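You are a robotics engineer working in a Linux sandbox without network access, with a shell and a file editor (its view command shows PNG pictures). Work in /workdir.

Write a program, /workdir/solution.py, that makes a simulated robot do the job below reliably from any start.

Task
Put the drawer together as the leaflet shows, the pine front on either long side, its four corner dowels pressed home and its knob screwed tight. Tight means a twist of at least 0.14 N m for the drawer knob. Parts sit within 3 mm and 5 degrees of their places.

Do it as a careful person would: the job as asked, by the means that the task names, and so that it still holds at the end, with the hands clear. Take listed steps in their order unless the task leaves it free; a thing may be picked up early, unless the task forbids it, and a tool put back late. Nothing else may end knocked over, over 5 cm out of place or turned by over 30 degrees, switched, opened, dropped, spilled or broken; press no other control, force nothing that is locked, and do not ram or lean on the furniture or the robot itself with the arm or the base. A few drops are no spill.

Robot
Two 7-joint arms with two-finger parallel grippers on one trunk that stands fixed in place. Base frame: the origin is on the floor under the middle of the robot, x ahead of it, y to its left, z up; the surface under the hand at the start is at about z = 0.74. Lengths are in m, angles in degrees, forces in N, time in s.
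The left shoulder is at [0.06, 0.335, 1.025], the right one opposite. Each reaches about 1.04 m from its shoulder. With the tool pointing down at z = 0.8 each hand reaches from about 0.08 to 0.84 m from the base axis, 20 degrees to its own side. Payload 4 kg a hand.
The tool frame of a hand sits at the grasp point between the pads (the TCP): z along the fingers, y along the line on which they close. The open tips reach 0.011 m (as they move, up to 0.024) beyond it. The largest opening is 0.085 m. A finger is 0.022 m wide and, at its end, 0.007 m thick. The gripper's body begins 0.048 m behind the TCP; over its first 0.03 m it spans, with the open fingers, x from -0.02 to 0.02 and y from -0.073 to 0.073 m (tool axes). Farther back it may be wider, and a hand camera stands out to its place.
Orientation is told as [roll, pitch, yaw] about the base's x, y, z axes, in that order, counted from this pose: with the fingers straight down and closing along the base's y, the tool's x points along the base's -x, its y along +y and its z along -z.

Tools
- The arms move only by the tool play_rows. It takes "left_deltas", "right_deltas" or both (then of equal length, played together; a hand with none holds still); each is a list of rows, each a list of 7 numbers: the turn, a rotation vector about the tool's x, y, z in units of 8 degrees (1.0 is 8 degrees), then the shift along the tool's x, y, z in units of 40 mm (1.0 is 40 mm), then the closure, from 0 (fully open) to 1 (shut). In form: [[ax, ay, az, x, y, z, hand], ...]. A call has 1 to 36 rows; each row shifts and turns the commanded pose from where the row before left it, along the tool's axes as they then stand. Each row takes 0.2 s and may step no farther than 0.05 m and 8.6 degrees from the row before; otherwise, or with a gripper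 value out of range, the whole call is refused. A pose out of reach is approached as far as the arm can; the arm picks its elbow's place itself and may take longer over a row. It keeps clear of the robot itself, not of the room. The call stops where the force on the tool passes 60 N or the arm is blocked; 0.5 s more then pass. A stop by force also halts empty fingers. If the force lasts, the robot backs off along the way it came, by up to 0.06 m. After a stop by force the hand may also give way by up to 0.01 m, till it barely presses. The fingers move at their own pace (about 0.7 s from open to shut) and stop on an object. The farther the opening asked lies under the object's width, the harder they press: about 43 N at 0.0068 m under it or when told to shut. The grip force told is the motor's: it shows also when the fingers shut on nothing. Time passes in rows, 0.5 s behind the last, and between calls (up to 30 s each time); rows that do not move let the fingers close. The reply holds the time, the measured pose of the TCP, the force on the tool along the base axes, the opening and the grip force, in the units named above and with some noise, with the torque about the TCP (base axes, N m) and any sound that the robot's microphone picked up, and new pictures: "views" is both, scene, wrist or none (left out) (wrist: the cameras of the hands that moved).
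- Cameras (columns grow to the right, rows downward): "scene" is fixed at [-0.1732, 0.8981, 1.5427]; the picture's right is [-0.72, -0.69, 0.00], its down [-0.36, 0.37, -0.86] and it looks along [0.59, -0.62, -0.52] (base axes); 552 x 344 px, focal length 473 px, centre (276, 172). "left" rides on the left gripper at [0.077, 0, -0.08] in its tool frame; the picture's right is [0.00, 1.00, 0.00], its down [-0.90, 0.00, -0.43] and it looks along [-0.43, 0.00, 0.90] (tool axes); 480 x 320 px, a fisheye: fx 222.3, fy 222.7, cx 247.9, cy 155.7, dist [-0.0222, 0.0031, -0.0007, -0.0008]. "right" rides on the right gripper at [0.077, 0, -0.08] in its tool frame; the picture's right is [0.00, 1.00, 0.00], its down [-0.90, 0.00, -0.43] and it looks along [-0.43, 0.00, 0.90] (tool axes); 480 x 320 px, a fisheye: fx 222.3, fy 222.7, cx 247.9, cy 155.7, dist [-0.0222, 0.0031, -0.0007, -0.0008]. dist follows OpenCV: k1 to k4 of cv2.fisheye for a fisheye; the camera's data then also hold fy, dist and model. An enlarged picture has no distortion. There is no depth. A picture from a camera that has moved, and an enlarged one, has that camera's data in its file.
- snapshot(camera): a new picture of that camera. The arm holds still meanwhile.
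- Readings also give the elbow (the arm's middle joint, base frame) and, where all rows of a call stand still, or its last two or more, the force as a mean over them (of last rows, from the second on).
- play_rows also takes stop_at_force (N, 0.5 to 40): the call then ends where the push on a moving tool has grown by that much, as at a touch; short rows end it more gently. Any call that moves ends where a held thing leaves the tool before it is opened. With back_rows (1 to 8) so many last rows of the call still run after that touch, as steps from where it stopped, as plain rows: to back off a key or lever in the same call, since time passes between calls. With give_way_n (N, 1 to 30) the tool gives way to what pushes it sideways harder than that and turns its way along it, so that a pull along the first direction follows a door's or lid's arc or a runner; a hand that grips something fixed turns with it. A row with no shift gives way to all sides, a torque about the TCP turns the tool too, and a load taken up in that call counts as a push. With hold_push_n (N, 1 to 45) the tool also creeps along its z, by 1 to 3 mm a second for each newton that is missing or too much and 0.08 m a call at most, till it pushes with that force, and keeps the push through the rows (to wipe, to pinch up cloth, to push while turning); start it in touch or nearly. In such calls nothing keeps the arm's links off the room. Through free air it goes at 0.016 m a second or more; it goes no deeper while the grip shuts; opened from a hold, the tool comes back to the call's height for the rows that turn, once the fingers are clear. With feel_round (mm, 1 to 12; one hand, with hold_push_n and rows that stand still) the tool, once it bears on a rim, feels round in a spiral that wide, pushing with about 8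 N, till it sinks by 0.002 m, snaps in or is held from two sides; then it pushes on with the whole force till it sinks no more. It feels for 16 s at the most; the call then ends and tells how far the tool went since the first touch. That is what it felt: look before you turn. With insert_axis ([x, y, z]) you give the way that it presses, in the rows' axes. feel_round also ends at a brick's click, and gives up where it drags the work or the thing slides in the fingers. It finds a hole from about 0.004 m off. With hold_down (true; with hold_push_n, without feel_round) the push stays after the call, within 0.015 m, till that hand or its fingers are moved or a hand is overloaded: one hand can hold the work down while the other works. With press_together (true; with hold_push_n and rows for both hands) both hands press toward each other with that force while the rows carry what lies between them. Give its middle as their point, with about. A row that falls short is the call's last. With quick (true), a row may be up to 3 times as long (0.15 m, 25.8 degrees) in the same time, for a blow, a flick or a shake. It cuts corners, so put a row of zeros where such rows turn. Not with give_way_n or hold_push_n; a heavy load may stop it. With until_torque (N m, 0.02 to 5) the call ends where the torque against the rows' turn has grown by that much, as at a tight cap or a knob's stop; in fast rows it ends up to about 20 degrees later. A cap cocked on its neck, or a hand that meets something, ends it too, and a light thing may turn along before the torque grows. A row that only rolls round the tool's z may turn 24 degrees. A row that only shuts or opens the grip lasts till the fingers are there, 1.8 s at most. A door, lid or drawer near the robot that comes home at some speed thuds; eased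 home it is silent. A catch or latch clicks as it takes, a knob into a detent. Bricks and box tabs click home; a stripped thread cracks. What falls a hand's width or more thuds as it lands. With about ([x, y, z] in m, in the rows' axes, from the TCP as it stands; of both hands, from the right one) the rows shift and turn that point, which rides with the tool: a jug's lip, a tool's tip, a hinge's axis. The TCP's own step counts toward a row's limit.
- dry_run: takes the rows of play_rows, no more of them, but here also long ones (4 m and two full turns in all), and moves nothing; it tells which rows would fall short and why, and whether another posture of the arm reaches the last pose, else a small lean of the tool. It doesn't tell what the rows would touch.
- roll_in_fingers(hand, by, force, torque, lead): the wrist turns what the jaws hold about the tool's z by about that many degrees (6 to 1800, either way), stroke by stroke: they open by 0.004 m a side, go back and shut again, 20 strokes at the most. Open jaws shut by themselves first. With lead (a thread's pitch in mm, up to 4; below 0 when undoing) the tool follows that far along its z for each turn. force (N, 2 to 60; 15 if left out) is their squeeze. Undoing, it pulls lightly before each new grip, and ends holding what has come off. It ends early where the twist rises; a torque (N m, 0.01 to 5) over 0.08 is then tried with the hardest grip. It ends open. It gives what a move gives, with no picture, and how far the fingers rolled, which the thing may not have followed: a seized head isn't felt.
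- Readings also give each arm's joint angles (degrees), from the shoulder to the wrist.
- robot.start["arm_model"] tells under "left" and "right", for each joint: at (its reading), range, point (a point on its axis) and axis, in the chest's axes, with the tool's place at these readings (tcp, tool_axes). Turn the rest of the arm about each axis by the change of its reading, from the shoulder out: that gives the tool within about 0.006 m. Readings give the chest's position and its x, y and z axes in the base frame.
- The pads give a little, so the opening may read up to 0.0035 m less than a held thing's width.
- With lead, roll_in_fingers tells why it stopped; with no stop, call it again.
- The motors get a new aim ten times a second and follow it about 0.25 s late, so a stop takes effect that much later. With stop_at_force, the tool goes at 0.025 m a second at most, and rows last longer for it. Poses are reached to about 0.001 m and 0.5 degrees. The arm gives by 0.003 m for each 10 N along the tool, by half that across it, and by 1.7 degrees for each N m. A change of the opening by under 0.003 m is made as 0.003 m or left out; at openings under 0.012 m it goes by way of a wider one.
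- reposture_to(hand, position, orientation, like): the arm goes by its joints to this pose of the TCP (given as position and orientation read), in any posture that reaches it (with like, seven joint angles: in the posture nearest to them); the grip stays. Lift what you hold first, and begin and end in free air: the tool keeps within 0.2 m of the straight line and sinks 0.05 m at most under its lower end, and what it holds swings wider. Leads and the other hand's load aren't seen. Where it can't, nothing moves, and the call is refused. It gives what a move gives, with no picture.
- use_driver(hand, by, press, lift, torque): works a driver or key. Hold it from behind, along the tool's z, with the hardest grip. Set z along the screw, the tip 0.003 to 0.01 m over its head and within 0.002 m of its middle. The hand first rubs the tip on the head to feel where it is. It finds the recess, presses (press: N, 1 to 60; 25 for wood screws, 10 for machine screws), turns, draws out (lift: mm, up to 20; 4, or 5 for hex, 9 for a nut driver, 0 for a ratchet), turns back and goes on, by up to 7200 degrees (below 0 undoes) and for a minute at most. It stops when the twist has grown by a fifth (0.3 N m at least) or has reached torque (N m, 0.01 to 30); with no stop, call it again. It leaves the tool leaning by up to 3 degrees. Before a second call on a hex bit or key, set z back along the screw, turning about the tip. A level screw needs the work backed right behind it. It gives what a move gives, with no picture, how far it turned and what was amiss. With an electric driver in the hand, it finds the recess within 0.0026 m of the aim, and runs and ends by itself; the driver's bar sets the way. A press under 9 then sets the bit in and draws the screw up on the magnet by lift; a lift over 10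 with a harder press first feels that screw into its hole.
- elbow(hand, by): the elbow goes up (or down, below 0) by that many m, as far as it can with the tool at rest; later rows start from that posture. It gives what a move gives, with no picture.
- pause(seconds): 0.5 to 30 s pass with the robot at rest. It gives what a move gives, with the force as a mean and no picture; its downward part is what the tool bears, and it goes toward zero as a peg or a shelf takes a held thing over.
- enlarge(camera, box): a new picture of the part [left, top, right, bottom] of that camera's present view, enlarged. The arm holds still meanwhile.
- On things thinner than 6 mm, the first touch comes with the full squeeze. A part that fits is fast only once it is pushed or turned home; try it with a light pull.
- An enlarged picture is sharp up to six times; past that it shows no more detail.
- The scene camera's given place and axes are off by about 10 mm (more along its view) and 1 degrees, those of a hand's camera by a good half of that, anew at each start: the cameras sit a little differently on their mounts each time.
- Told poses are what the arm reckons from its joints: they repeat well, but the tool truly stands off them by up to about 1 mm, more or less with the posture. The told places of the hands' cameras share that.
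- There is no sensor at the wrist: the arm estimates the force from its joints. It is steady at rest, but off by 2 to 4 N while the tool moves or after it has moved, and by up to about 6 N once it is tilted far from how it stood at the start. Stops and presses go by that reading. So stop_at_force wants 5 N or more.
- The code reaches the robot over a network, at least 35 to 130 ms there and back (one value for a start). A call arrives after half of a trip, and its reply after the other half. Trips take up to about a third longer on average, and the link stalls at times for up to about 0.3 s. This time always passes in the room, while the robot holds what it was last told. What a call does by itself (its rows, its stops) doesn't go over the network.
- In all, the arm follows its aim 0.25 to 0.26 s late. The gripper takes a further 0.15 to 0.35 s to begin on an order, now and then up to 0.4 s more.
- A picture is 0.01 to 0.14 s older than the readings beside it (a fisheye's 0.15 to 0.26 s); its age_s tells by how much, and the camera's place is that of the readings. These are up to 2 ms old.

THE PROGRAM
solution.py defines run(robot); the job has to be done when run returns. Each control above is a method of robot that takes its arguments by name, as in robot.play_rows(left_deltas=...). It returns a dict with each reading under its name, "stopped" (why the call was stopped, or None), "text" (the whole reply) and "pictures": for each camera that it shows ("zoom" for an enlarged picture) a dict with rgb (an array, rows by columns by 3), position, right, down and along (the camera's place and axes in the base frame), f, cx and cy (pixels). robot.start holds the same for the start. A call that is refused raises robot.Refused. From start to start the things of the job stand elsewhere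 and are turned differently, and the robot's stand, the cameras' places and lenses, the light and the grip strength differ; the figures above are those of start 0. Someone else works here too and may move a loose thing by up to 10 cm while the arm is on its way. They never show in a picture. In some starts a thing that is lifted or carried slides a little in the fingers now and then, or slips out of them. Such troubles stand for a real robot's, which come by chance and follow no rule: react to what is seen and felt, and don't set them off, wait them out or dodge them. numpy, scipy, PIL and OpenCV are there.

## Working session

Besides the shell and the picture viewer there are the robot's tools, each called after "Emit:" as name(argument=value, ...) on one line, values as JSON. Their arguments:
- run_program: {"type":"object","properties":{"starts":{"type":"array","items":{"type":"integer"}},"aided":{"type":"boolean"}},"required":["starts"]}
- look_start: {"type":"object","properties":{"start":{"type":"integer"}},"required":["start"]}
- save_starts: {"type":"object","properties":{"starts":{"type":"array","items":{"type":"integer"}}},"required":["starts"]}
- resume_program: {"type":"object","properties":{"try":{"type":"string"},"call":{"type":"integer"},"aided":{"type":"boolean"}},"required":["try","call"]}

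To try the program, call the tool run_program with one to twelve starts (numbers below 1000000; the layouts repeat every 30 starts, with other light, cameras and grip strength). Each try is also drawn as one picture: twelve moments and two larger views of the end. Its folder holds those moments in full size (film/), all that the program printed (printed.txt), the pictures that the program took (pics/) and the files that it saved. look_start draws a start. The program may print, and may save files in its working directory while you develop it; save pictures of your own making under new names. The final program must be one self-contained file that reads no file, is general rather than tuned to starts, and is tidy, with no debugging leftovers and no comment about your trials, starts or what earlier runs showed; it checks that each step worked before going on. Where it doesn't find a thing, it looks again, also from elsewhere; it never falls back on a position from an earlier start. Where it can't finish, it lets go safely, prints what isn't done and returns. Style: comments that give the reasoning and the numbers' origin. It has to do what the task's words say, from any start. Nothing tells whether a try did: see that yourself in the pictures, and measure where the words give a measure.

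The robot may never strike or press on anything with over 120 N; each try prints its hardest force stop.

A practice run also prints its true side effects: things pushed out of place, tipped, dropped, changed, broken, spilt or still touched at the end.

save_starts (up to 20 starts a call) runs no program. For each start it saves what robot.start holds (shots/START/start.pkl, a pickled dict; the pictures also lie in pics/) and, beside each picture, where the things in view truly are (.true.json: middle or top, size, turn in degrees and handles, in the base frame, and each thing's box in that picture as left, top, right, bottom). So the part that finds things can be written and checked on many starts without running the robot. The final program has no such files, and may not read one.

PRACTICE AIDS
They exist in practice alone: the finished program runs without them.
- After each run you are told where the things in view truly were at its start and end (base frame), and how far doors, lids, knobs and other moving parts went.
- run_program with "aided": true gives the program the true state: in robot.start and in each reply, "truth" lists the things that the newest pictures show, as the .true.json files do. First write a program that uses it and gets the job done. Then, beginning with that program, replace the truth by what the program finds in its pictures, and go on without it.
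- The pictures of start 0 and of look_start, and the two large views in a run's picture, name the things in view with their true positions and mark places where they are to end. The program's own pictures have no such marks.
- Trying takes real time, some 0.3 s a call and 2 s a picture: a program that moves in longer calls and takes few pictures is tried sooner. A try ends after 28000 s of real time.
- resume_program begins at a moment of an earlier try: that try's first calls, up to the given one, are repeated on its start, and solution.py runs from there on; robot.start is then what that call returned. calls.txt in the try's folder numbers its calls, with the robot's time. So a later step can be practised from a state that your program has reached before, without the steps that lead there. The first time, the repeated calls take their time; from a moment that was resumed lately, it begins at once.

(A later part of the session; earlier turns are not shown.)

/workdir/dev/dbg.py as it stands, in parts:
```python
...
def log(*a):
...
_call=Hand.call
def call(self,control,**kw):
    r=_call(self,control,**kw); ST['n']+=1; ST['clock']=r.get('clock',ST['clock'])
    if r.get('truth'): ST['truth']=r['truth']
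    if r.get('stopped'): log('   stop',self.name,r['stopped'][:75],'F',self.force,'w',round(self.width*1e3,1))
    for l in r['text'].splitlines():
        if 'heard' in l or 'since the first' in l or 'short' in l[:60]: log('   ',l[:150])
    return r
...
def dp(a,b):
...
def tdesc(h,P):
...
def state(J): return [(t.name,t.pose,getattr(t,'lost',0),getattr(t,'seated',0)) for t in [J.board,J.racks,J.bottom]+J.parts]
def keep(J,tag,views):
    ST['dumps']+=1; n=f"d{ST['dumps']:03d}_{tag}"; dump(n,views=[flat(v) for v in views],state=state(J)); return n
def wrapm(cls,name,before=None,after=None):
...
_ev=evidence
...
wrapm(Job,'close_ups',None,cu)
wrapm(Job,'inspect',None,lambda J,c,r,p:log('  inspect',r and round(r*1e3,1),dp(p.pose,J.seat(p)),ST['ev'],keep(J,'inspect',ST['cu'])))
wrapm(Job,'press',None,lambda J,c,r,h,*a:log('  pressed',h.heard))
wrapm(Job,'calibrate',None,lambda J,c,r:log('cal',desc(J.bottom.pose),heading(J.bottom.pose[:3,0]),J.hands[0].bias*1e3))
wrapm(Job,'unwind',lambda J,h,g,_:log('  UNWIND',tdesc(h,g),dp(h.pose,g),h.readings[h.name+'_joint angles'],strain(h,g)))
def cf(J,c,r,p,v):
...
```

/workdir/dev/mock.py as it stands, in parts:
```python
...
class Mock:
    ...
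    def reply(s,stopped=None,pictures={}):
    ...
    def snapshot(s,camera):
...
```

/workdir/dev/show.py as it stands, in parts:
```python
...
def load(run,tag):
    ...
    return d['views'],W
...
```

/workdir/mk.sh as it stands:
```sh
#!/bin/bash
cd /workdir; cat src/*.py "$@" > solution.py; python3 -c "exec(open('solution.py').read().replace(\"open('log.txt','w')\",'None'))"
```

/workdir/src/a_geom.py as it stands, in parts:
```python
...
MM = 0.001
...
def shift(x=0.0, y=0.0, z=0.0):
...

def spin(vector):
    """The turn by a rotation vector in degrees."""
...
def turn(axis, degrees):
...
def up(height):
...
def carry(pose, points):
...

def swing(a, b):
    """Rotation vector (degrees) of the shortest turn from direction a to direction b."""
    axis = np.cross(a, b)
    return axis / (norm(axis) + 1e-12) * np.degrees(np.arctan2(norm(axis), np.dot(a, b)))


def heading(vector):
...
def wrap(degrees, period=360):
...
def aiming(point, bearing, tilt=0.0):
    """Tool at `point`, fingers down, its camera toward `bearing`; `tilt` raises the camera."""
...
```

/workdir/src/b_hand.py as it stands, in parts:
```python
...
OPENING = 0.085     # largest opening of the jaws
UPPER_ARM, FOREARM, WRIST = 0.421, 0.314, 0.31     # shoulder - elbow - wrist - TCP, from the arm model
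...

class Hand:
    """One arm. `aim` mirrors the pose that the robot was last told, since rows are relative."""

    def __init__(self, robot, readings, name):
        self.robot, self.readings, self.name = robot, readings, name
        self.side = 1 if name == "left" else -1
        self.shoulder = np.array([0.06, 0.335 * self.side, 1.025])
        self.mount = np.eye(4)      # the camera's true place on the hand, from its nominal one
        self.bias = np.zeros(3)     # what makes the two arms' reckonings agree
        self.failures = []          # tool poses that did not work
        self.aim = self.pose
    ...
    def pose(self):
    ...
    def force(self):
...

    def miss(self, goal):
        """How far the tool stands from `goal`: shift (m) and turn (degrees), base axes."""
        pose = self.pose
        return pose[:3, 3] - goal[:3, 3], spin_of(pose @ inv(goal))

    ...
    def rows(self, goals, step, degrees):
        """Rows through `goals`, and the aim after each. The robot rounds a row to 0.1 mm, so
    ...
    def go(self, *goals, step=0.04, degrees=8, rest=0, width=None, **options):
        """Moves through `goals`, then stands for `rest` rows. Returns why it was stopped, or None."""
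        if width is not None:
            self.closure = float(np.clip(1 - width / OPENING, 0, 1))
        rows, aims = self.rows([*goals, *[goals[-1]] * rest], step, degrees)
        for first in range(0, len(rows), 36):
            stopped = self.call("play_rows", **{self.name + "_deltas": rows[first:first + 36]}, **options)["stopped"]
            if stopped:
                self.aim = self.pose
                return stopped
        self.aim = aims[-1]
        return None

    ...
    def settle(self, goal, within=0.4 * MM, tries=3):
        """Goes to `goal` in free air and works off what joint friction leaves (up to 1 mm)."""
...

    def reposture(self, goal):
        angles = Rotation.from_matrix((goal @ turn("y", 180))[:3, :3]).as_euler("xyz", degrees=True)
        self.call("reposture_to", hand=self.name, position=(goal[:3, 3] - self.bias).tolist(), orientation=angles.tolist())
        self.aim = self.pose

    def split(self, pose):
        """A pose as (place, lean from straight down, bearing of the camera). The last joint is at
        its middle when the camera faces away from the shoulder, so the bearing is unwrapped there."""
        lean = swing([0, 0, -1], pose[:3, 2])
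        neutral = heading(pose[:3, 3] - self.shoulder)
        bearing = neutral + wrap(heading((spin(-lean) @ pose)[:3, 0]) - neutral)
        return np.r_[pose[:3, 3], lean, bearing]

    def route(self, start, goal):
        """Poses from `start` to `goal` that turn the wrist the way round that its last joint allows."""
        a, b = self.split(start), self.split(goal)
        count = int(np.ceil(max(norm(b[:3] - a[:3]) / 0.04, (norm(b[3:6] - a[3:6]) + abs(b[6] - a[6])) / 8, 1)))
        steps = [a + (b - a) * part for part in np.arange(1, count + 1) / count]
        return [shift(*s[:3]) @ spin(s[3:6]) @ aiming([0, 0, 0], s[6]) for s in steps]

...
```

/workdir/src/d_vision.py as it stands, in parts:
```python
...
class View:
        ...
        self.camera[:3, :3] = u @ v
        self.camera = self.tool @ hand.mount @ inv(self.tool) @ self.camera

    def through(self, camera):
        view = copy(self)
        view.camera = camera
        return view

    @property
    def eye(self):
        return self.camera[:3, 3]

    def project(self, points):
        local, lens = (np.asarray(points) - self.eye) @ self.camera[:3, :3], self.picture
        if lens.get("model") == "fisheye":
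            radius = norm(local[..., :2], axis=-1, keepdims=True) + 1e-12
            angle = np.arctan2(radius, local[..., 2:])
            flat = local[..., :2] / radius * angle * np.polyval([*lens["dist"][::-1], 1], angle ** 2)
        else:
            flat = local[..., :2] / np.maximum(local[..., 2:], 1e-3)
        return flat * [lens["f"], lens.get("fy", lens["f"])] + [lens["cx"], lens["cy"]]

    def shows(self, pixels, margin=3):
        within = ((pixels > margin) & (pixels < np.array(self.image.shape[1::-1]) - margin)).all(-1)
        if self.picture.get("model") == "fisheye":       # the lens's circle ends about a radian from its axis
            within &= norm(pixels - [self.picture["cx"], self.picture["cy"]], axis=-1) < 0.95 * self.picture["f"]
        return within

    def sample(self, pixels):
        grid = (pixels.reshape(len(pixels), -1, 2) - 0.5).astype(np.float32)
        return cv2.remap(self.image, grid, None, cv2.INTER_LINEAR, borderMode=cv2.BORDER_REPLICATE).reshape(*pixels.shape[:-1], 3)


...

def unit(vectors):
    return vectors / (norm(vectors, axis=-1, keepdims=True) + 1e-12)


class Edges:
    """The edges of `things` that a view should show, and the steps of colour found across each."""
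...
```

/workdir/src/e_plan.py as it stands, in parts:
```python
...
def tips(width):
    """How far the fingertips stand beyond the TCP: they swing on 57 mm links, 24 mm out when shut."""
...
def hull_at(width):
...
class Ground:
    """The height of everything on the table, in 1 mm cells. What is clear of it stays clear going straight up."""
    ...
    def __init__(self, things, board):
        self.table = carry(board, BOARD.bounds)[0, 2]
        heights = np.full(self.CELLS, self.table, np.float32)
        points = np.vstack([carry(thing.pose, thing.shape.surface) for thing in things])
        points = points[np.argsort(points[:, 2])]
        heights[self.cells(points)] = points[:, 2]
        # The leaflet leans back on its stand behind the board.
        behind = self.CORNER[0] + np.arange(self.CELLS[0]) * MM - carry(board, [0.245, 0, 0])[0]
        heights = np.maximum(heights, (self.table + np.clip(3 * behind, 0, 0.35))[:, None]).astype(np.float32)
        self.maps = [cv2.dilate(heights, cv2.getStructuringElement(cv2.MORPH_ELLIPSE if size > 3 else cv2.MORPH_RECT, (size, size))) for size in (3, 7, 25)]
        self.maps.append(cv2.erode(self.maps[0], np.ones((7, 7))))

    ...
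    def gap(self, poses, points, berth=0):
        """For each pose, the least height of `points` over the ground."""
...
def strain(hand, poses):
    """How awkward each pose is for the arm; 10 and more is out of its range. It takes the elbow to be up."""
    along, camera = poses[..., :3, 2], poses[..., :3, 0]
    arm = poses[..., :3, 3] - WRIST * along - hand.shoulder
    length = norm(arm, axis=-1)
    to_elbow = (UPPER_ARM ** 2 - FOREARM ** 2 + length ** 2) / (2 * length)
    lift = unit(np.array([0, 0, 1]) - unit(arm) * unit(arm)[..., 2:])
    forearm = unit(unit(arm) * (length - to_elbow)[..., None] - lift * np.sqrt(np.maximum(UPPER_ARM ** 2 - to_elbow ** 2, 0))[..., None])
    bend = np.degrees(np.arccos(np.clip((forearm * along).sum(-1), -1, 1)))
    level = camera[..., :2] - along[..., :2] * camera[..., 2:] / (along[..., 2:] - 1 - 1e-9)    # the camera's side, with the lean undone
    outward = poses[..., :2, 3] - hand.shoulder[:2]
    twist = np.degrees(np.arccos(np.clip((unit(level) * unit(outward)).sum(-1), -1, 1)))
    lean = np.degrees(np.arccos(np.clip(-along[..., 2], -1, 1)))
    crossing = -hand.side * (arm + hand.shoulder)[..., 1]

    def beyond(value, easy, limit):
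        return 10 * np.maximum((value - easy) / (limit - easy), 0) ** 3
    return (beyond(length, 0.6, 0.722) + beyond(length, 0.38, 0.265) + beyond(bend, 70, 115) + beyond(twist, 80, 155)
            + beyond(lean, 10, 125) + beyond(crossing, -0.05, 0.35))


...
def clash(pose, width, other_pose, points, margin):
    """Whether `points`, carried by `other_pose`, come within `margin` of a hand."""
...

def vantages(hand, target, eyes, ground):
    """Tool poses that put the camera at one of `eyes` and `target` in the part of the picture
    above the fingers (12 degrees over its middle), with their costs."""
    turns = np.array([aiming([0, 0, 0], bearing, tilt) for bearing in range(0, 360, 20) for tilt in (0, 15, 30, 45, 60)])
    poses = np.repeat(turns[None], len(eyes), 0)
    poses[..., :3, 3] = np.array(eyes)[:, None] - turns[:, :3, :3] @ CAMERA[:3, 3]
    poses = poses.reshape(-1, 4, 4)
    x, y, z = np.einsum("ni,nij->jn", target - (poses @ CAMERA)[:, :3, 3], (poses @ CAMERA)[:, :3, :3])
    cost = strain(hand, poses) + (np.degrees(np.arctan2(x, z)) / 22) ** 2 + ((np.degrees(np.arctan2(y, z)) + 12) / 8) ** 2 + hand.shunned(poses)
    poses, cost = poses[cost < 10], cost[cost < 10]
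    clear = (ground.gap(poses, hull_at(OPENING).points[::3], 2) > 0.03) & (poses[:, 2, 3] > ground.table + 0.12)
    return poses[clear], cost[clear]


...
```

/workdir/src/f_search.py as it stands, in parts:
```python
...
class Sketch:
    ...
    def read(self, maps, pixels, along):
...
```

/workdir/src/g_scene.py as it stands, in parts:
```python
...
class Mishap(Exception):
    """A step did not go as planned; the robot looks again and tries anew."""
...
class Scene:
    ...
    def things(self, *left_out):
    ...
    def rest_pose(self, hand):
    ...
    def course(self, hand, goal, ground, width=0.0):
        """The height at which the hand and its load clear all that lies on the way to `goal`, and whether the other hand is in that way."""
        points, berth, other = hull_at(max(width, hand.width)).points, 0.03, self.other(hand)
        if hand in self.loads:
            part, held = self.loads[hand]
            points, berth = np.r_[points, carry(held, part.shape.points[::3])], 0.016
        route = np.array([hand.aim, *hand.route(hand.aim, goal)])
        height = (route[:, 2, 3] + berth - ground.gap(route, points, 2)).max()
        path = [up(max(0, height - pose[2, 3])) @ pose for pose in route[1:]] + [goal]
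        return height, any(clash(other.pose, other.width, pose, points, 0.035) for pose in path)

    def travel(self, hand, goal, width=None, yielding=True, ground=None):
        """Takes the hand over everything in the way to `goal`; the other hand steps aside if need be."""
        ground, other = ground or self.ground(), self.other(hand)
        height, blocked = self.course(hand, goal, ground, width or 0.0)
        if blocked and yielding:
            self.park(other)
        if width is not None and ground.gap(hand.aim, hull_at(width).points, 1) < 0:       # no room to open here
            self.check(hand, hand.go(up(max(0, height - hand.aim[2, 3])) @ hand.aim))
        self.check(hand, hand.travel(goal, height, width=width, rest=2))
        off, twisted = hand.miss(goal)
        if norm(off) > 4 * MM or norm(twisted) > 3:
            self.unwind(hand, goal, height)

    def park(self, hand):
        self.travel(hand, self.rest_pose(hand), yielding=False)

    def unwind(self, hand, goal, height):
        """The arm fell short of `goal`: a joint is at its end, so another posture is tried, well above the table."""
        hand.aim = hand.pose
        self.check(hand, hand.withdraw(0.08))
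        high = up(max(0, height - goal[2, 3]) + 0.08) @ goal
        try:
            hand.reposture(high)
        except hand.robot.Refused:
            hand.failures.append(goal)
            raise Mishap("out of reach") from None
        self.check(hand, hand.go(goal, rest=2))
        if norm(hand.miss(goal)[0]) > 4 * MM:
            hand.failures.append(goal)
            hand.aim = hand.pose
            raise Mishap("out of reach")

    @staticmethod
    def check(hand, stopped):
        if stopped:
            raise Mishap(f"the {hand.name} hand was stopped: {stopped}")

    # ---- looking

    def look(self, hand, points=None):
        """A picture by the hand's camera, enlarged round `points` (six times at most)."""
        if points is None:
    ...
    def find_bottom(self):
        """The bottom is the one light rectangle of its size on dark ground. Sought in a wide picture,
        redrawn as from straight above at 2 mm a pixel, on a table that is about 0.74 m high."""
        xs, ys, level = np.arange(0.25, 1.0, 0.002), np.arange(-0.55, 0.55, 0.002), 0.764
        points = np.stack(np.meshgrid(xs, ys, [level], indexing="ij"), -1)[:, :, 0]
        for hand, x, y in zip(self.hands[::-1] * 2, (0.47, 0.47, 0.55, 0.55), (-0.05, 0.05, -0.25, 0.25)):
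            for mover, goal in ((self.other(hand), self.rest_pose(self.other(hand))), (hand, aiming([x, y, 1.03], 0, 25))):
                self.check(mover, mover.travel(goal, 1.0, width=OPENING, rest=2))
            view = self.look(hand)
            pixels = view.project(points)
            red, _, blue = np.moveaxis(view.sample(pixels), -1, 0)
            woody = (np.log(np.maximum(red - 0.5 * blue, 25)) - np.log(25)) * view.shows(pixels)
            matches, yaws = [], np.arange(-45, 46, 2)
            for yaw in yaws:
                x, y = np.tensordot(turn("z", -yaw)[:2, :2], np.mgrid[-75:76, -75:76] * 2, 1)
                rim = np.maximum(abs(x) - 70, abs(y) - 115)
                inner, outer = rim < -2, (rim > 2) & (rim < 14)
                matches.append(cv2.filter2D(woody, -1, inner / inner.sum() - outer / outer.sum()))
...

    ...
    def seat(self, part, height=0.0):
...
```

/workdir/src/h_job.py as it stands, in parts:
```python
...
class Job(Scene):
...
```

```bash
cd /workdir && python3 - <<'E'
p='/workdir/src/b_hand.py'; s=open(p).read()
s=s.replace('''            stopped = self.call("play_rows", **{self.name + "_deltas": rows[first:first + 36]}, **options)["stopped"]
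''','''            reply = self.call("play_rows", **{self.name + "_deltas": rows[first:first + 36]}, **options)
            stopped = reply["stopped"] or next((line for line in reply["text"].splitlines() if SHORT_OF in line), None)
''')
s=s.replace('''

class Hand:''','''SHORT_OF = "out of reach"       # a reply's words for a row that fell short, which ends the call
JOINT_ENDS = np.array([175, 126, 175, 145, 175, 117, 175])


class Hand:''')
s=s.replace('''    def miss(self, goal):''','''    @property
    def joints(self):
        return np.array(self.readings[self.name + "_joint angles"])

    def limbs(self, poses):
        """The elbow and the wrist for tool poses, with the elbow as high as it goes."""
        wrist = poses[..., :3, 3] - WRIST * poses[..., :3, 2]
        arm, length = unit(wrist - self.shoulder), norm(wrist - self.shoulder, axis=-1, keepdims=True)
        along = (UPPER_ARM ** 2 - FOREARM ** 2 + length ** 2) / (2 * length)
        lift = unit(np.array([0, 0, 1]) - arm * arm[..., 2:]) * np.sqrt(np.maximum(UPPER_ARM ** 2 - along ** 2, 0))
        return self.shoulder + arm * along + lift, wrist

    def raise_elbow(self):
        """The arm lets its elbow drift sideways; the plans count on its being up."""
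        if self.limbs(self.aim)[0][2] - self.readings[self.name + "_elbow"][2] > 0.035:
            self.call("elbow", hand=self.name, by=0.4)
            self.aim = self.pose

    def miss(self, goal):''')
a=s.index('    def reposture('); b=s.index('    def route(')
s=s[:a]+'''    def reposture(self, goal):
        """Goes to `goal` by the joints, into the posture with the elbow up and the wrist not flipped."""
        angles = Rotation.from_matrix((goal @ turn("y", 180))[:3, :3]).as_euler("xyz", degrees=True)
        outward = heading(goal[:3, 3] - self.shoulder)
        like = [-self.side * outward, 20, 0, 95, 0, 65, -self.side * (self.split(goal)[6] - outward)]
        self.call("reposture_to", hand=self.name, position=(goal[:3, 3] - self.bias).tolist(), orientation=angles.tolist(), like=like)
        self.aim = self.pose

    def split(self, pose, twist=0.0):
        """A pose as (place, lean from straight down, bearing of the camera). The last joint is at its
        middle when the camera faces away from the shoulder, so the bearing is unwrapped `twist` from there."""
        lean = swing([0, 0, -1], pose[:3, 2])
        neutral = heading(pose[:3, 3] - self.shoulder) + twist
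        bearing = neutral + wrap(heading((spin(-lean) @ pose)[:3, 0]) - neutral)
        return np.r_[pose[:3, 3], lean, bearing]

'''+s[b:]
s=s.replace("a, b = self.split(start), self.split(goal)","a, b = self.split(start, np.clip(-self.side * self.joints[6], -25, 25)), self.split(goal)")
open(p,'w').write(s)

p='/workdir/src/d_vision.py'; s=open(p).read()
u='''def unit(vectors):
    return vectors / (norm(vectors, axis=-1, keepdims=True) + 1e-12)


'''
s=s.replace(u,''); open(p,'w').write(s)
p='/workdir/src/a_geom.py'; s=open(p).read()
s=s.replace("def swing(",u+"def swing("); open(p,'w').write(s)

p='/workdir/src/e_plan.py'; s=open(p).read()
a=s.index('    arm = poses[..., :3, 3] - WRIST'); b=s.index('    level = camera')
s=s[:a]+'''    elbow, wrist = hand.limbs(poses)
    length = norm(wrist - hand.shoulder, axis=-1)
    bend = np.degrees(np.arccos(np.clip((unit(wrist - elbow) * along).sum(-1), -1, 1)))
'''+s[b:]
s=s.replace("    crossing = -hand.side * (arm + hand.shoulder)[..., 1]\n","")
s=s.replace("beyond(crossing, -0.05, 0.35))","beyond(-hand.side * wrist[..., 1], -0.05, 0.35) + beyond(norm(wrist[..., :2], axis=-1), 0.32, 0.17))")
s=s.replace('''def vantages(''','''def arms_meet(hand, pose, other, other_pose):
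    """Whether two arms, each some 0.1 m thick, come too near each other."""
    a, b = (np.linspace([h.shoulder, *h.limbs(p)], [*h.limbs(p), carry(p, [0, 0, -0.17])], 8).reshape(-1, 3) for h, p in ((hand, pose), (other, other_pose)))
    return norm(a[:, None] - b, axis=2).min() < 0.15


def vantages(''')
open(p,'w').write(s)

p='/workdir/src/g_scene.py'; s=open(p).read()
s=s.replace("return height, any(clash(other.pose, other.width, pose, points, 0.035) for pose in path)","return height, any(clash(other.aim, other.width, pose, points, 0.035) or arms_meet(hand, pose, other, other.aim) for pose in path)")
a=s.index('    def travel(self'); b=s.index('    @staticmethod\n    def check')
s=s[:a]+'''    def travel(self, hand, goal, width=None, yielding=True, ground=None):
        """Takes the hand over everything in the way to `goal`; the other hand steps aside if need be."""
        ground, other = ground or self.ground(), self.other(hand)
        for attempt in range(3):
            height, blocked = self.course(hand, goal, ground, width or 0.0)
            if blocked and yielding:
                self.park(other)
            if width is not None and ground.gap(hand.aim, hull_at(width).points, 1) < 0:       # no room to open here
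                hand.go(up(max(0, height - hand.aim[2, 3])) @ hand.aim)
            stopped = hand.travel(goal, height, width=width, rest=2)
            if stopped and SHORT_OF not in stopped:
                self.check(hand, stopped)
            hand.raise_elbow()
            if not stopped and (attempt == 2 or (abs(hand.joints) < JOINT_ENDS - 8).all()):
                return
            if stopped and "other arm" in stopped:
                other.raise_elbow()
                if yielding:
                    self.park(other)
            elif attempt < 2:
                self.unwind(hand, goal)
        hand.failures.append(goal)
        raise Mishap(f"the {hand.name} arm cannot get there")

    def park(self, hand):
        self.travel(hand, self.rest_pose(hand), yielding=False)

    def unwind(self, hand, goal):
        """A joint is at its end, so the arm takes another posture. On the way the tool may stray by
        0.2 m and sink by 0.05 m, so that is done high up and well before the leaflet."""
        def aloft(pose):
            return shift(min(0.0, 0.55 - pose[0, 3]), 0, max(0.0, 0.98 - pose[2, 3])) @ pose

        hand.go(up(0.06) @ hand.aim, aloft(up(0.06) @ hand.aim))
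        try:
            if hand.aim[2, 3] > 0.94:
                hand.reposture(aloft(goal))
        except hand.robot.Refused:
            pass

'''+s[b:]
s=s.replace('''                self.check(mover, mover.travel(goal, 1.0, width=OPENING, rest=2))
''','''                self.travel(mover, goal, OPENING, ground=unknown)
''')
s=s.replace('''        for hand, x, y in zip(self.hands[::-1] * 2''','''        unknown = Ground([], shift(0.7, 0, level + 0.1))       # till the kit has been seen, it is taken to stand 0.1 m high everywhere
        for hand, x, y in zip(self.hands[::-1] * 2''')
s=s.replace('''        if blocked and yielding:
                self.park(other)''','''        if blocked and yielding:
                self.park(other, ground)''').replace('''                if yielding:
                    self.park(other)''','''                if yielding:
                    self.park(other, ground)''').replace('''    def park(self, hand):
        self.travel(hand, self.rest_pose(hand), yielding=False)''','''    def park(self, hand, ground=None):
        self.travel(hand, self.rest_pose(hand), yielding=False, ground=ground)''')
open(p,'w').write(s)
p='/workdir/src/e_plan.py'; s=open(p).read()
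s=s.replace("points = np.vstack([carry(thing.pose, thing.shape.surface) for thing in things])","points = np.vstack([np.zeros((0, 3))] + [carry(thing.pose, thing.shape.surface) for thing in things])")
open(p,'w').write(s)

p='/workdir/dev/dbg.py'; s=open(p).read()
s=s.replace("if 'heard' in l or 'since the first' in l or 'short' in l[:60]: log('   ',l[:150])","if 'heard' in l or 'since the first' in l or 'out of reach' in l: log('   ',l.replace('out of reach, approached as far as the arm can','SHORT')[:150],*([self.joints.round()] if 'reach' in l else []))\n    if control in('elbow','reposture_to'): log('   ',control,self.name,j0.round(),self.joints.round(),dp(self.pose,p0))\n    if ST.get('forces') and control=='play_rows': ST['forces'].append(f'{self.pose[2,3]*1e3:.1f}:{self.force[2]:.0f}')")
s=s.replace("    r=_call(self,control,**kw);","    j0,p0=self.joints,self.pose; r=_call(self,control,**kw);")
s=s.replace("wrapm(Job,'press',None,lambda J,c,r,h,*a:log('  pressed',h.heard))","wrapm(Job,'press',lambda *a:ST.update(forces=['']),lambda J,c,r,h,*a:log('  pressed',h.heard,*ST.pop('forces'),h.joints.round()))")
s=s.replace("wrapm(Job,'unwind',lambda J,h,g,_:log('  UNWIND',tdesc(h,g),dp(h.pose,g),h.readings[h.name+'_joint angles'],strain(h,g)))","wrapm(Job,'unwind',lambda J,h,g:log('  UNWIND',tdesc(h,g),dp(h.pose,g),h.joints.round(),round(strain(h,g),1)))")
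s=s.replace("""wrapm(Job,'inspect',None,lambda J,c,r,p:log('  inspect',r and round(r*1e3,1),dp(p.pose,J.seat(p)),ST['ev'],""","""wrapm(Job,'inspect',None,lambda J,c,r,p:log('  inspect',r and round(r*1e3,1),dp(p.pose,J.seat(p)),np.round(_ev([p],J.things(p),ST['cu']),2).tolist(),""")
s+='''
def resume(robot,run_,tag,done):
    """a Job with the calibration and state stored by an earlier try"""
    J=Job(robot); d=pickle.load(open(glob.glob(f'/workdir/runs/{run_}/{tag}*.pkl')[0],'rb'))
    for t,(n,p,l,s) in zip([J.board,J.racks,J.bottom]+J.parts,d['state']): t.pose=p; t.lost=l; t.seated=t.done=s
    return J,d
import glob
'''
open(p,'w').write(s)
E
python3 dev/show.py 028_start1 .85 d036:x d037:x d039:x d041:x; grep -n "snap" -B6 -A3 dev/base2.py | sed -n '/def press/,$p' | head -20
```

```text
106-def press(A,D,tag):
107-    P=down(np.array(D)+[0,0,.0235],-180,0)
108-    A.go(up(.04)@P,width=0); settle(A,up(.006)@P); F0=A.force; C=A.aim
109-    for k in range(12):
110-        F=A.force-F0; dz=np.clip((56-F[2])*.0002,.001,.004)
111-        C=T([F[0]*.00008,F[1]*.00008,-dz])@C
112-        r=A.go(C,C,C); A.log(tag,r)
113:        if 'snap' in r['text'] or r['stopped']: break
114-    leave(A,.05)
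```

View /workdir/pics/m1.png

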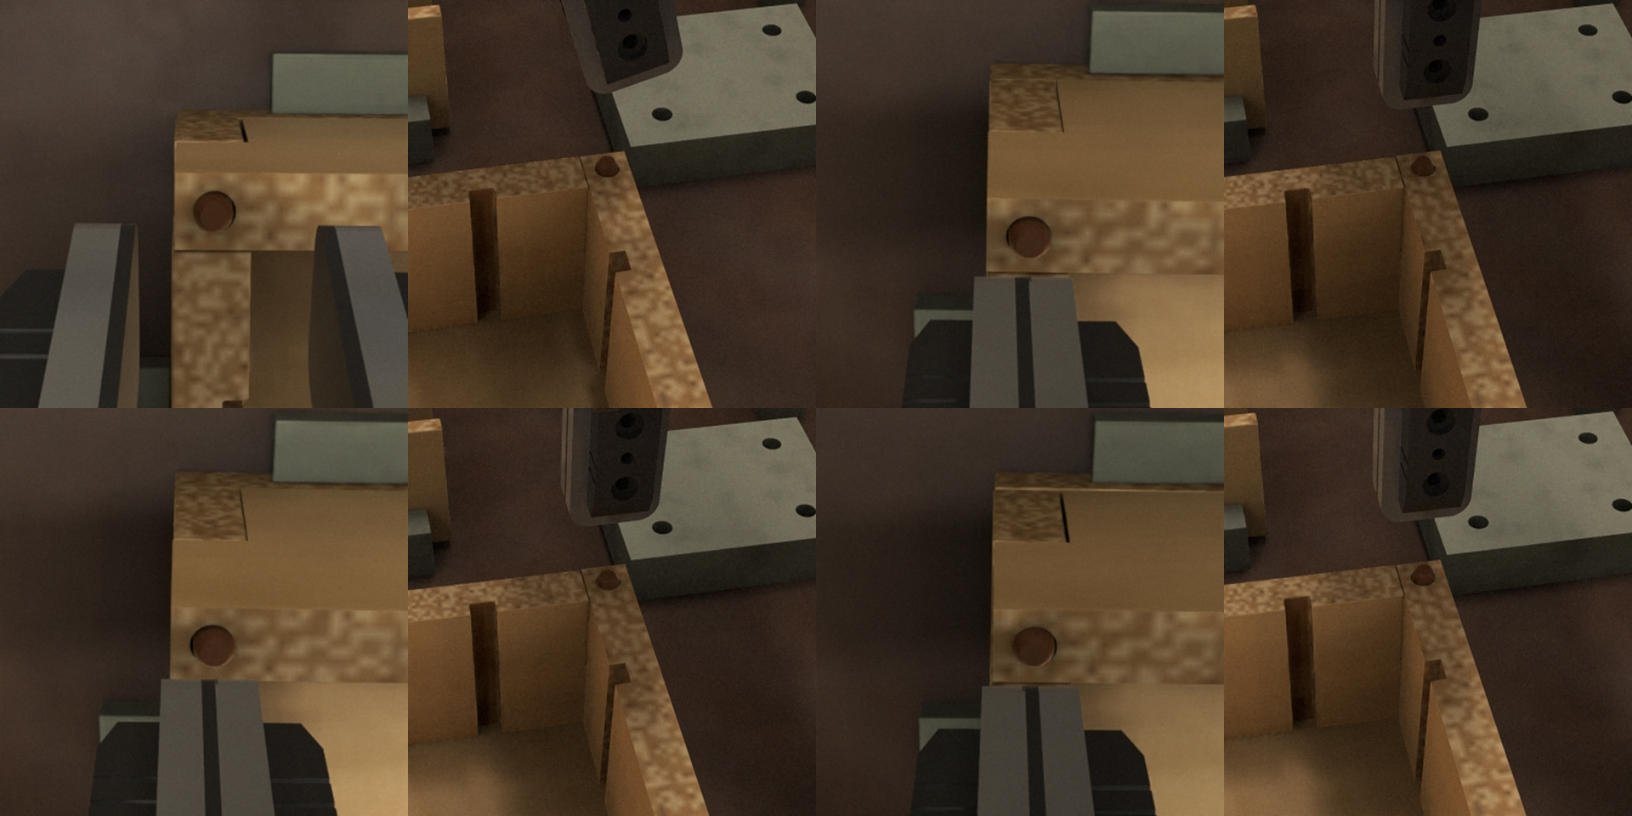

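```bash
cd /workdir && python3 - <<'E'
p='/workdir/dev/dbg.py'; s=open(p).read()
s=s.replace("state=state(J)); return n","state=state(J),hands=[(h.mount,h.bias,h.closure,h.aim) for h in J.hands],loads={h.name:(p.name,H) for h,(p,H) in J.loads.items()}); return n")
s=s.replace("    return J,d\n","    for h,(m,b,c,a) in zip(J.hands,d.get('hands',[])): h.mount,h.bias,h.closure,h.aim=m,b,c,a\n    for n,(p,H) in d.get('loads',{}).items(): J.loads[J.hands[n=='right']]=([q for q in J.parts if q.name==p][0],H)\n    return J,d\n")
s=s.replace("f'{self.pose[2,3]*1e3:.1f}:{self.force[2]:.0f}'","f'{self.pose[2,3]*1e3:.1f}:{self.force[0]:.0f},{self.force[1]:.0f},{self.force[2]:.0f}'")
open(p,'w').write(s)
E
cat > dev/p2.py <<'E'
def run(robot):
    J,d=resume(robot,'028_start1','d036',0); L=J.hands[0]; p=J.parts[6]
    goal=aiming(J.seat(p,.0225)[:3,3]+[0,0,tips(0)],0); log(L.joints)
    for relief in (0,.08,.15):
        L.go(up(.012)@goal,width=0); L.settle(up(.006)@goal); F0=L.force; L.heard=''
        L.go(up(-.025)@goal,step=.002,stop_at_force=8)
        for k in range(16):
            F=L.force-F0; log(relief,F,dp(L.pose,goal),dp(L.aim,goal)[:3],L.moment)
            if F[2]>(51 if relief==0 else 55) or 'snap' in L.heard: break
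            if L.go(shift(*(F*[relief,relief,0]-[0,0,np.clip((57-F[2])*.3,1,5)])*MM)@L.aim,step=.003,rest=1): break
        L.go(up(.02)@goal,step=.01,rest=2)
        if 'snap' in L.heard: break
E
./mk.sh dev/dbg.py dev/p2.py
```

```text
(no output)
```

Emit:
resume_program(try="runs/028_start1", call=436, aided=true)

```text
start 1: the program crashed; ended at 744 s after 0 calls; force stops 0; side effects: none; picture: runs/030_start1/film.png
truly, at the start (base frame, m): drawer side middle [0.75, 0.375, 0.782], turned -90.0 degrees; drawer side middle [0.75, 0.327, 0.782], turned 90.0 degrees; drawer back middle [0.67, -0.18, 0.782], turned 0.0 degrees; pine drawer front middle [0.67, -0.25, 0.779], turned 0.0 degrees; long divider middle [0.67, -0.1, 0.78], turned 0.0 degrees; long divider middle [0.67, -0.138, 0.78], turned 0.0 degrees; short divider middle [0.585, 0.375, 0.78], turned -90.0 degrees; short divider middle [0.585, 0.337, 0.78], turned -90.0 degrees; short divider middle [0.585, 0.299, 0.78], turned -90.0 degrees; short divider middle [0.585, 0.261, 0.78], turned -90.0 degrees; pencil trough middle [0.757, 0.038, 0.764], turned 88.0 degrees; drawer knob middle [0.589, 0.229, 0.767], turned 77.0 degrees; drawer bottom middle [0.615, 0.06, 0.764], turned -90.0 degrees; drawer board middle [0.67, 0.06, 0.756], turned -90.0 degrees
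truly, at the end (base frame, m): drawer side middle [0.615, 0.168, 0.788], turned -90.0 degrees; drawer side middle [0.616, -0.05, 0.788], turned 90.0 degrees; drawer back middle [0.679, 0.059, 0.788], turned 90.0 degrees; pine drawer front middle [0.498, 0.069, 0.751], turned -89.0 degrees; long divider middle [0.67, -0.1, 0.78], turned 0.0 degrees; long divider middle [0.67, -0.138, 0.78], turned 0.0 degrees; short divider middle [0.585, 0.375, 0.78], turned -90.0 degrees; short divider middle [0.585, 0.337, 0.78], turned -90.0 degrees; short divider middle [0.585, 0.299, 0.78], turned -90.0 degrees; short divider middle [0.585, 0.261, 0.78], turned -90.0 degrees; pencil trough middle [0.757, 0.038, 0.764], turned 88.0 degrees; drawer knob middle [0.589, 0.229, 0.767], turned 77.0 degrees; walnut dowel middle [0.679, 0.168, 0.793], turned -91.0 degrees; walnut dowel middle [0.715, 0.234, 0.78], turned -91.0 degrees; walnut dowel middle [0.68, -0.049, 0.792], turned -146.0 degrees; drawer board middle [0.67, 0.06, 0.756], turned -90.0 degrees
Traceback (most recent call last):
  File "solution.py", line 1710, in run
    J,d=resume(robot,'028_start1','d036',0); L=J.hands[0]; p=J.parts[6]
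        ~~~~~~^^^^^^^^^^^^^^^^^^^^^^^^^^^^^
  File "solution.py", line 1703, in resume
    J=Job(robot); d=pickle.load(open(glob.glob(f'/workdir/runs/{run_}/{tag}*.pkl')[0],'rb'))
  File "solution.py", line 1086, in __init__
    self.lenses = {hand: View(robot.start["pictures"][hand.name], hand, []) for hand in self.hands}
                              ~~~~~~~~~~~~~~~~~~~~~~~^^^^^^^^^^^
KeyError: 'left'
```

```bash
cd /workdir && cut -c1-200 runs/030_start1/log.txt
```

```text
(no output)
```

```bash
cd /workdir && python3 - <<'E'
p='/workdir/dev/dbg.py'; s=open(p).read()
s=s.replace("    J=Job(robot); d=pickle","    robot.start['pictures']={n:robot.snapshot(camera=n)['pictures'][n] for n in('left','right')}\n    J=Job(robot); d=pickle")
open(p,'w').write(s)
E
./mk.sh dev/dbg.py dev/p2.py
```

```text
(no output)
```

Emit:
resume_program(try="runs/028_start1", call=436, aided=true)

```text
start 1: the program ran to its end; ended at 784 s after 31 calls; force stops 0; side effects: none; picture: runs/031_start1/film.png
truly, at the start (base frame, m): drawer side middle [0.75, 0.375, 0.782], turned -90.0 degrees; drawer side middle [0.75, 0.327, 0.782], turned 90.0 degrees; drawer back middle [0.67, -0.18, 0.782], turned 0.0 degrees; pine drawer front middle [0.67, -0.25, 0.779], turned 0.0 degrees; long divider middle [0.67, -0.1, 0.78], turned 0.0 degrees; long divider middle [0.67, -0.138, 0.78], turned 0.0 degrees; short divider middle [0.585, 0.375, 0.78], turned -90.0 degrees; short divider middle [0.585, 0.337, 0.78], turned -90.0 degrees; short divider middle [0.585, 0.299, 0.78], turned -90.0 degrees; short divider middle [0.585, 0.261, 0.78], turned -90.0 degrees; pencil trough middle [0.757, 0.038, 0.764], turned 88.0 degrees; drawer knob middle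 [0.589, 0.229, 0.767], turned 77.0 degrees; drawer bottom middle [0.615, 0.06, 0.764], turned -90.0 degrees; drawer board middle [0.67, 0.06, 0.756], turned -90.0 degrees
truly, at the end (base frame, m): drawer side middle [0.615, 0.168, 0.788], turned -90.0 degrees; drawer side middle [0.615, -0.05, 0.788], turned 90.0 degrees; drawer back middle [0.679, 0.059, 0.788], turned 90.0 degrees; pine drawer front middle [0.498, 0.069, 0.751], turned -89.0 degrees; long divider middle [0.67, -0.1, 0.78], turned 0.0 degrees; long divider middle [0.67, -0.138, 0.78], turned 0.0 degrees; short divider middle [0.585, 0.375, 0.78], turned -90.0 degrees; short divider middle [0.585, 0.337, 0.78], turned -90.0 degrees; short divider middle [0.585, 0.299, 0.78], turned -90.0 degrees; short divider middle [0.585, 0.261, 0.78], turned -90.0 degrees; pencil trough middle [0.757, 0.038, 0.764], turned 88.0 degrees; drawer knob middle [0.589, 0.229, 0.767], turned 77.0 degrees; walnut dowel middle [0.715, 0.272, 0.78], turned -90.0 degrees; walnut dowel middle [0.679, 0.168, 0.792], turned -93.0 degrees; walnut dowel middle [0.715, 0.234, 0.78], turned -91.0 degrees; walnut dowel middle [0.678, -0.05, 0.792], turned -146.0 degrees
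```

```bash
cd /workdir && cut -c1-200 runs/031_start1/log.txt
```

```text
[0 0s 1r] [ 37.7  46.5  39.   80.  -32.8  48.5   7. ]
[6 753s 9r]    stop left stopped in row 8 (left hand): the force on the tool changed by as much as w F [-0.3 -1.3  1.4] w 0.0
[6 753s 9r] 0 [-0.4 -0.6  0.7] [ 0.6  0.2 -0.5  0.2 -0.2  0. ] [ 0.6  0.2 -0.5] [ 0.2 -0.1  0. ]
[7 754s 12r] 0 [ 0.6 -1.   6.1] [ 1.7  0.  -0.5  0.4 -0.1  0. ] [ 0.6  0.2 -5.5] [ 0.3  0.1 -0. ]
[8 755s 15r] 0 [ 0.  -0.7 12.6] [ 2.3  0.  -0.7  0.3 -0.4  0. ] [  0.7   0.3 -10.5] [0.2 0.2 0. ]
[9 757s 19r] 0 [-2.9  0.  19.6] [ 2.5  0.  -0.9  0.3 -0.4  0. ] [  0.7   0.3 -15.5] [ 0.3  0.3 -0. ]
[10 758s 22r] 0 [-4.   0.5 25.9] [ 2.7 -0.1 -1.   0.2 -0.6 -0.1] [  0.7   0.3 -20.5] [0.2 0.4 0.1]
[11 759s 25r] 0 [-5.   1.  31.1] [ 3.6 -0.2 -1.2  0.2 -0.8 -0.1] [  0.7   0.3 -25.5] [0.2 0.4 0.1]
[12 760s 28r] 0 [-3.8  1.2 37.7] [ 5.4 -0.3 -1.4  0.1 -1.1 -0.1] [  0.7   0.3 -30.5] [0.2 0.5 0. ]
[13 762s 32r] 0 [-1.7  0.8 43.1] [ 7.7 -0.5 -1.3 -0.  -1.6 -0.1] [  0.7   0.3 -35.5] [0.3 0.5 0. ]
[14 763s 36r] 0 [-3.   1.8 47.7] [ 8.8 -0.4 -1.5 -0.  -1.6 -0.1] [  0.8   0.4 -39.7] [ 0.3  0.5 -0. ]
[15 764s 40r] 0 [-2.9  1.8 51.3] [ 9.  -0.4 -1.5 -0.  -1.7 -0.1] [  0.8   0.4 -42.5] [0.3 0.6 0. ]
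[20 772s 52r]    stop left stopped in row 8 (left hand): the force on the tool changed by as much as w F [ 0.  -1.   0.4] w 0.0
[20 772s 52r] 0.08 [-0.7 -1.4  1. ] [ 0.2  0.1 -0.3 -0.3  0.  -0. ] [ 0.2  0.1 -0.3] [ 0.2 -0.   0. ]
[21 773s 55r] 0.08 [-0.4 -0.5  6.6] [ 0.6 -0.4 -0.5 -0.3 -0.3 -0. ] [ 0.1 -0.  -5.3] [0.  0.1 0. ]
[22 774s 58r] 0.08 [-1.4 -0.5 12.4] [ 1.7 -0.2 -0.9 -0.4 -0.6 -0. ] [  0.1  -0.  -10.3] [0.1 0.1 0.1]
[23 776s 62r] 0.08 [-4.2  0.3 19.5] [ 1.9 -0.2 -1.1 -0.4 -0.7 -0. ] [  0.   -0.1 -15.3] [0.1 0.2 0. ]
[24 777s 66r] 0.08 [-5.1  0.6 26.1] [ 2.2 -0.4 -1.1 -0.5 -0.9 -0.1] [ -0.3   0.  -20.3] [0.1 0.2 0. ]
[25 778s 70r] 0.08 [-6.2  1.  32.9] [ 2.5 -0.5 -1.2 -0.5 -1.1 -0. ] [ -0.7   0.1 -25.3] [0.1 0.2 0. ]
[26 779s 73r] 0.08 [-7.3  1.5 37.9] [ 3.  -0.6 -1.4 -0.6 -1.2 -0.1] [ -1.2   0.2 -30.3] [0.1 0.3 0. ]
[27 780s 77r] 0.08 [-7.5  1.6 44.2] [ 4.  -0.6 -1.5 -0.7 -1.5 -0.1] [ -1.8   0.2 -35.3] [ 0.1  0.3 -0. ]
[28 782s 82r]     heard: snap
[28 782s 82r] 0.08 [-8.6  2.5 50. ] [ 4.2 -0.4 -2.1 -0.7 -1.7 -0.1] [ -2.4   0.3 -39.1] [0.2 0.4 0. ]
```

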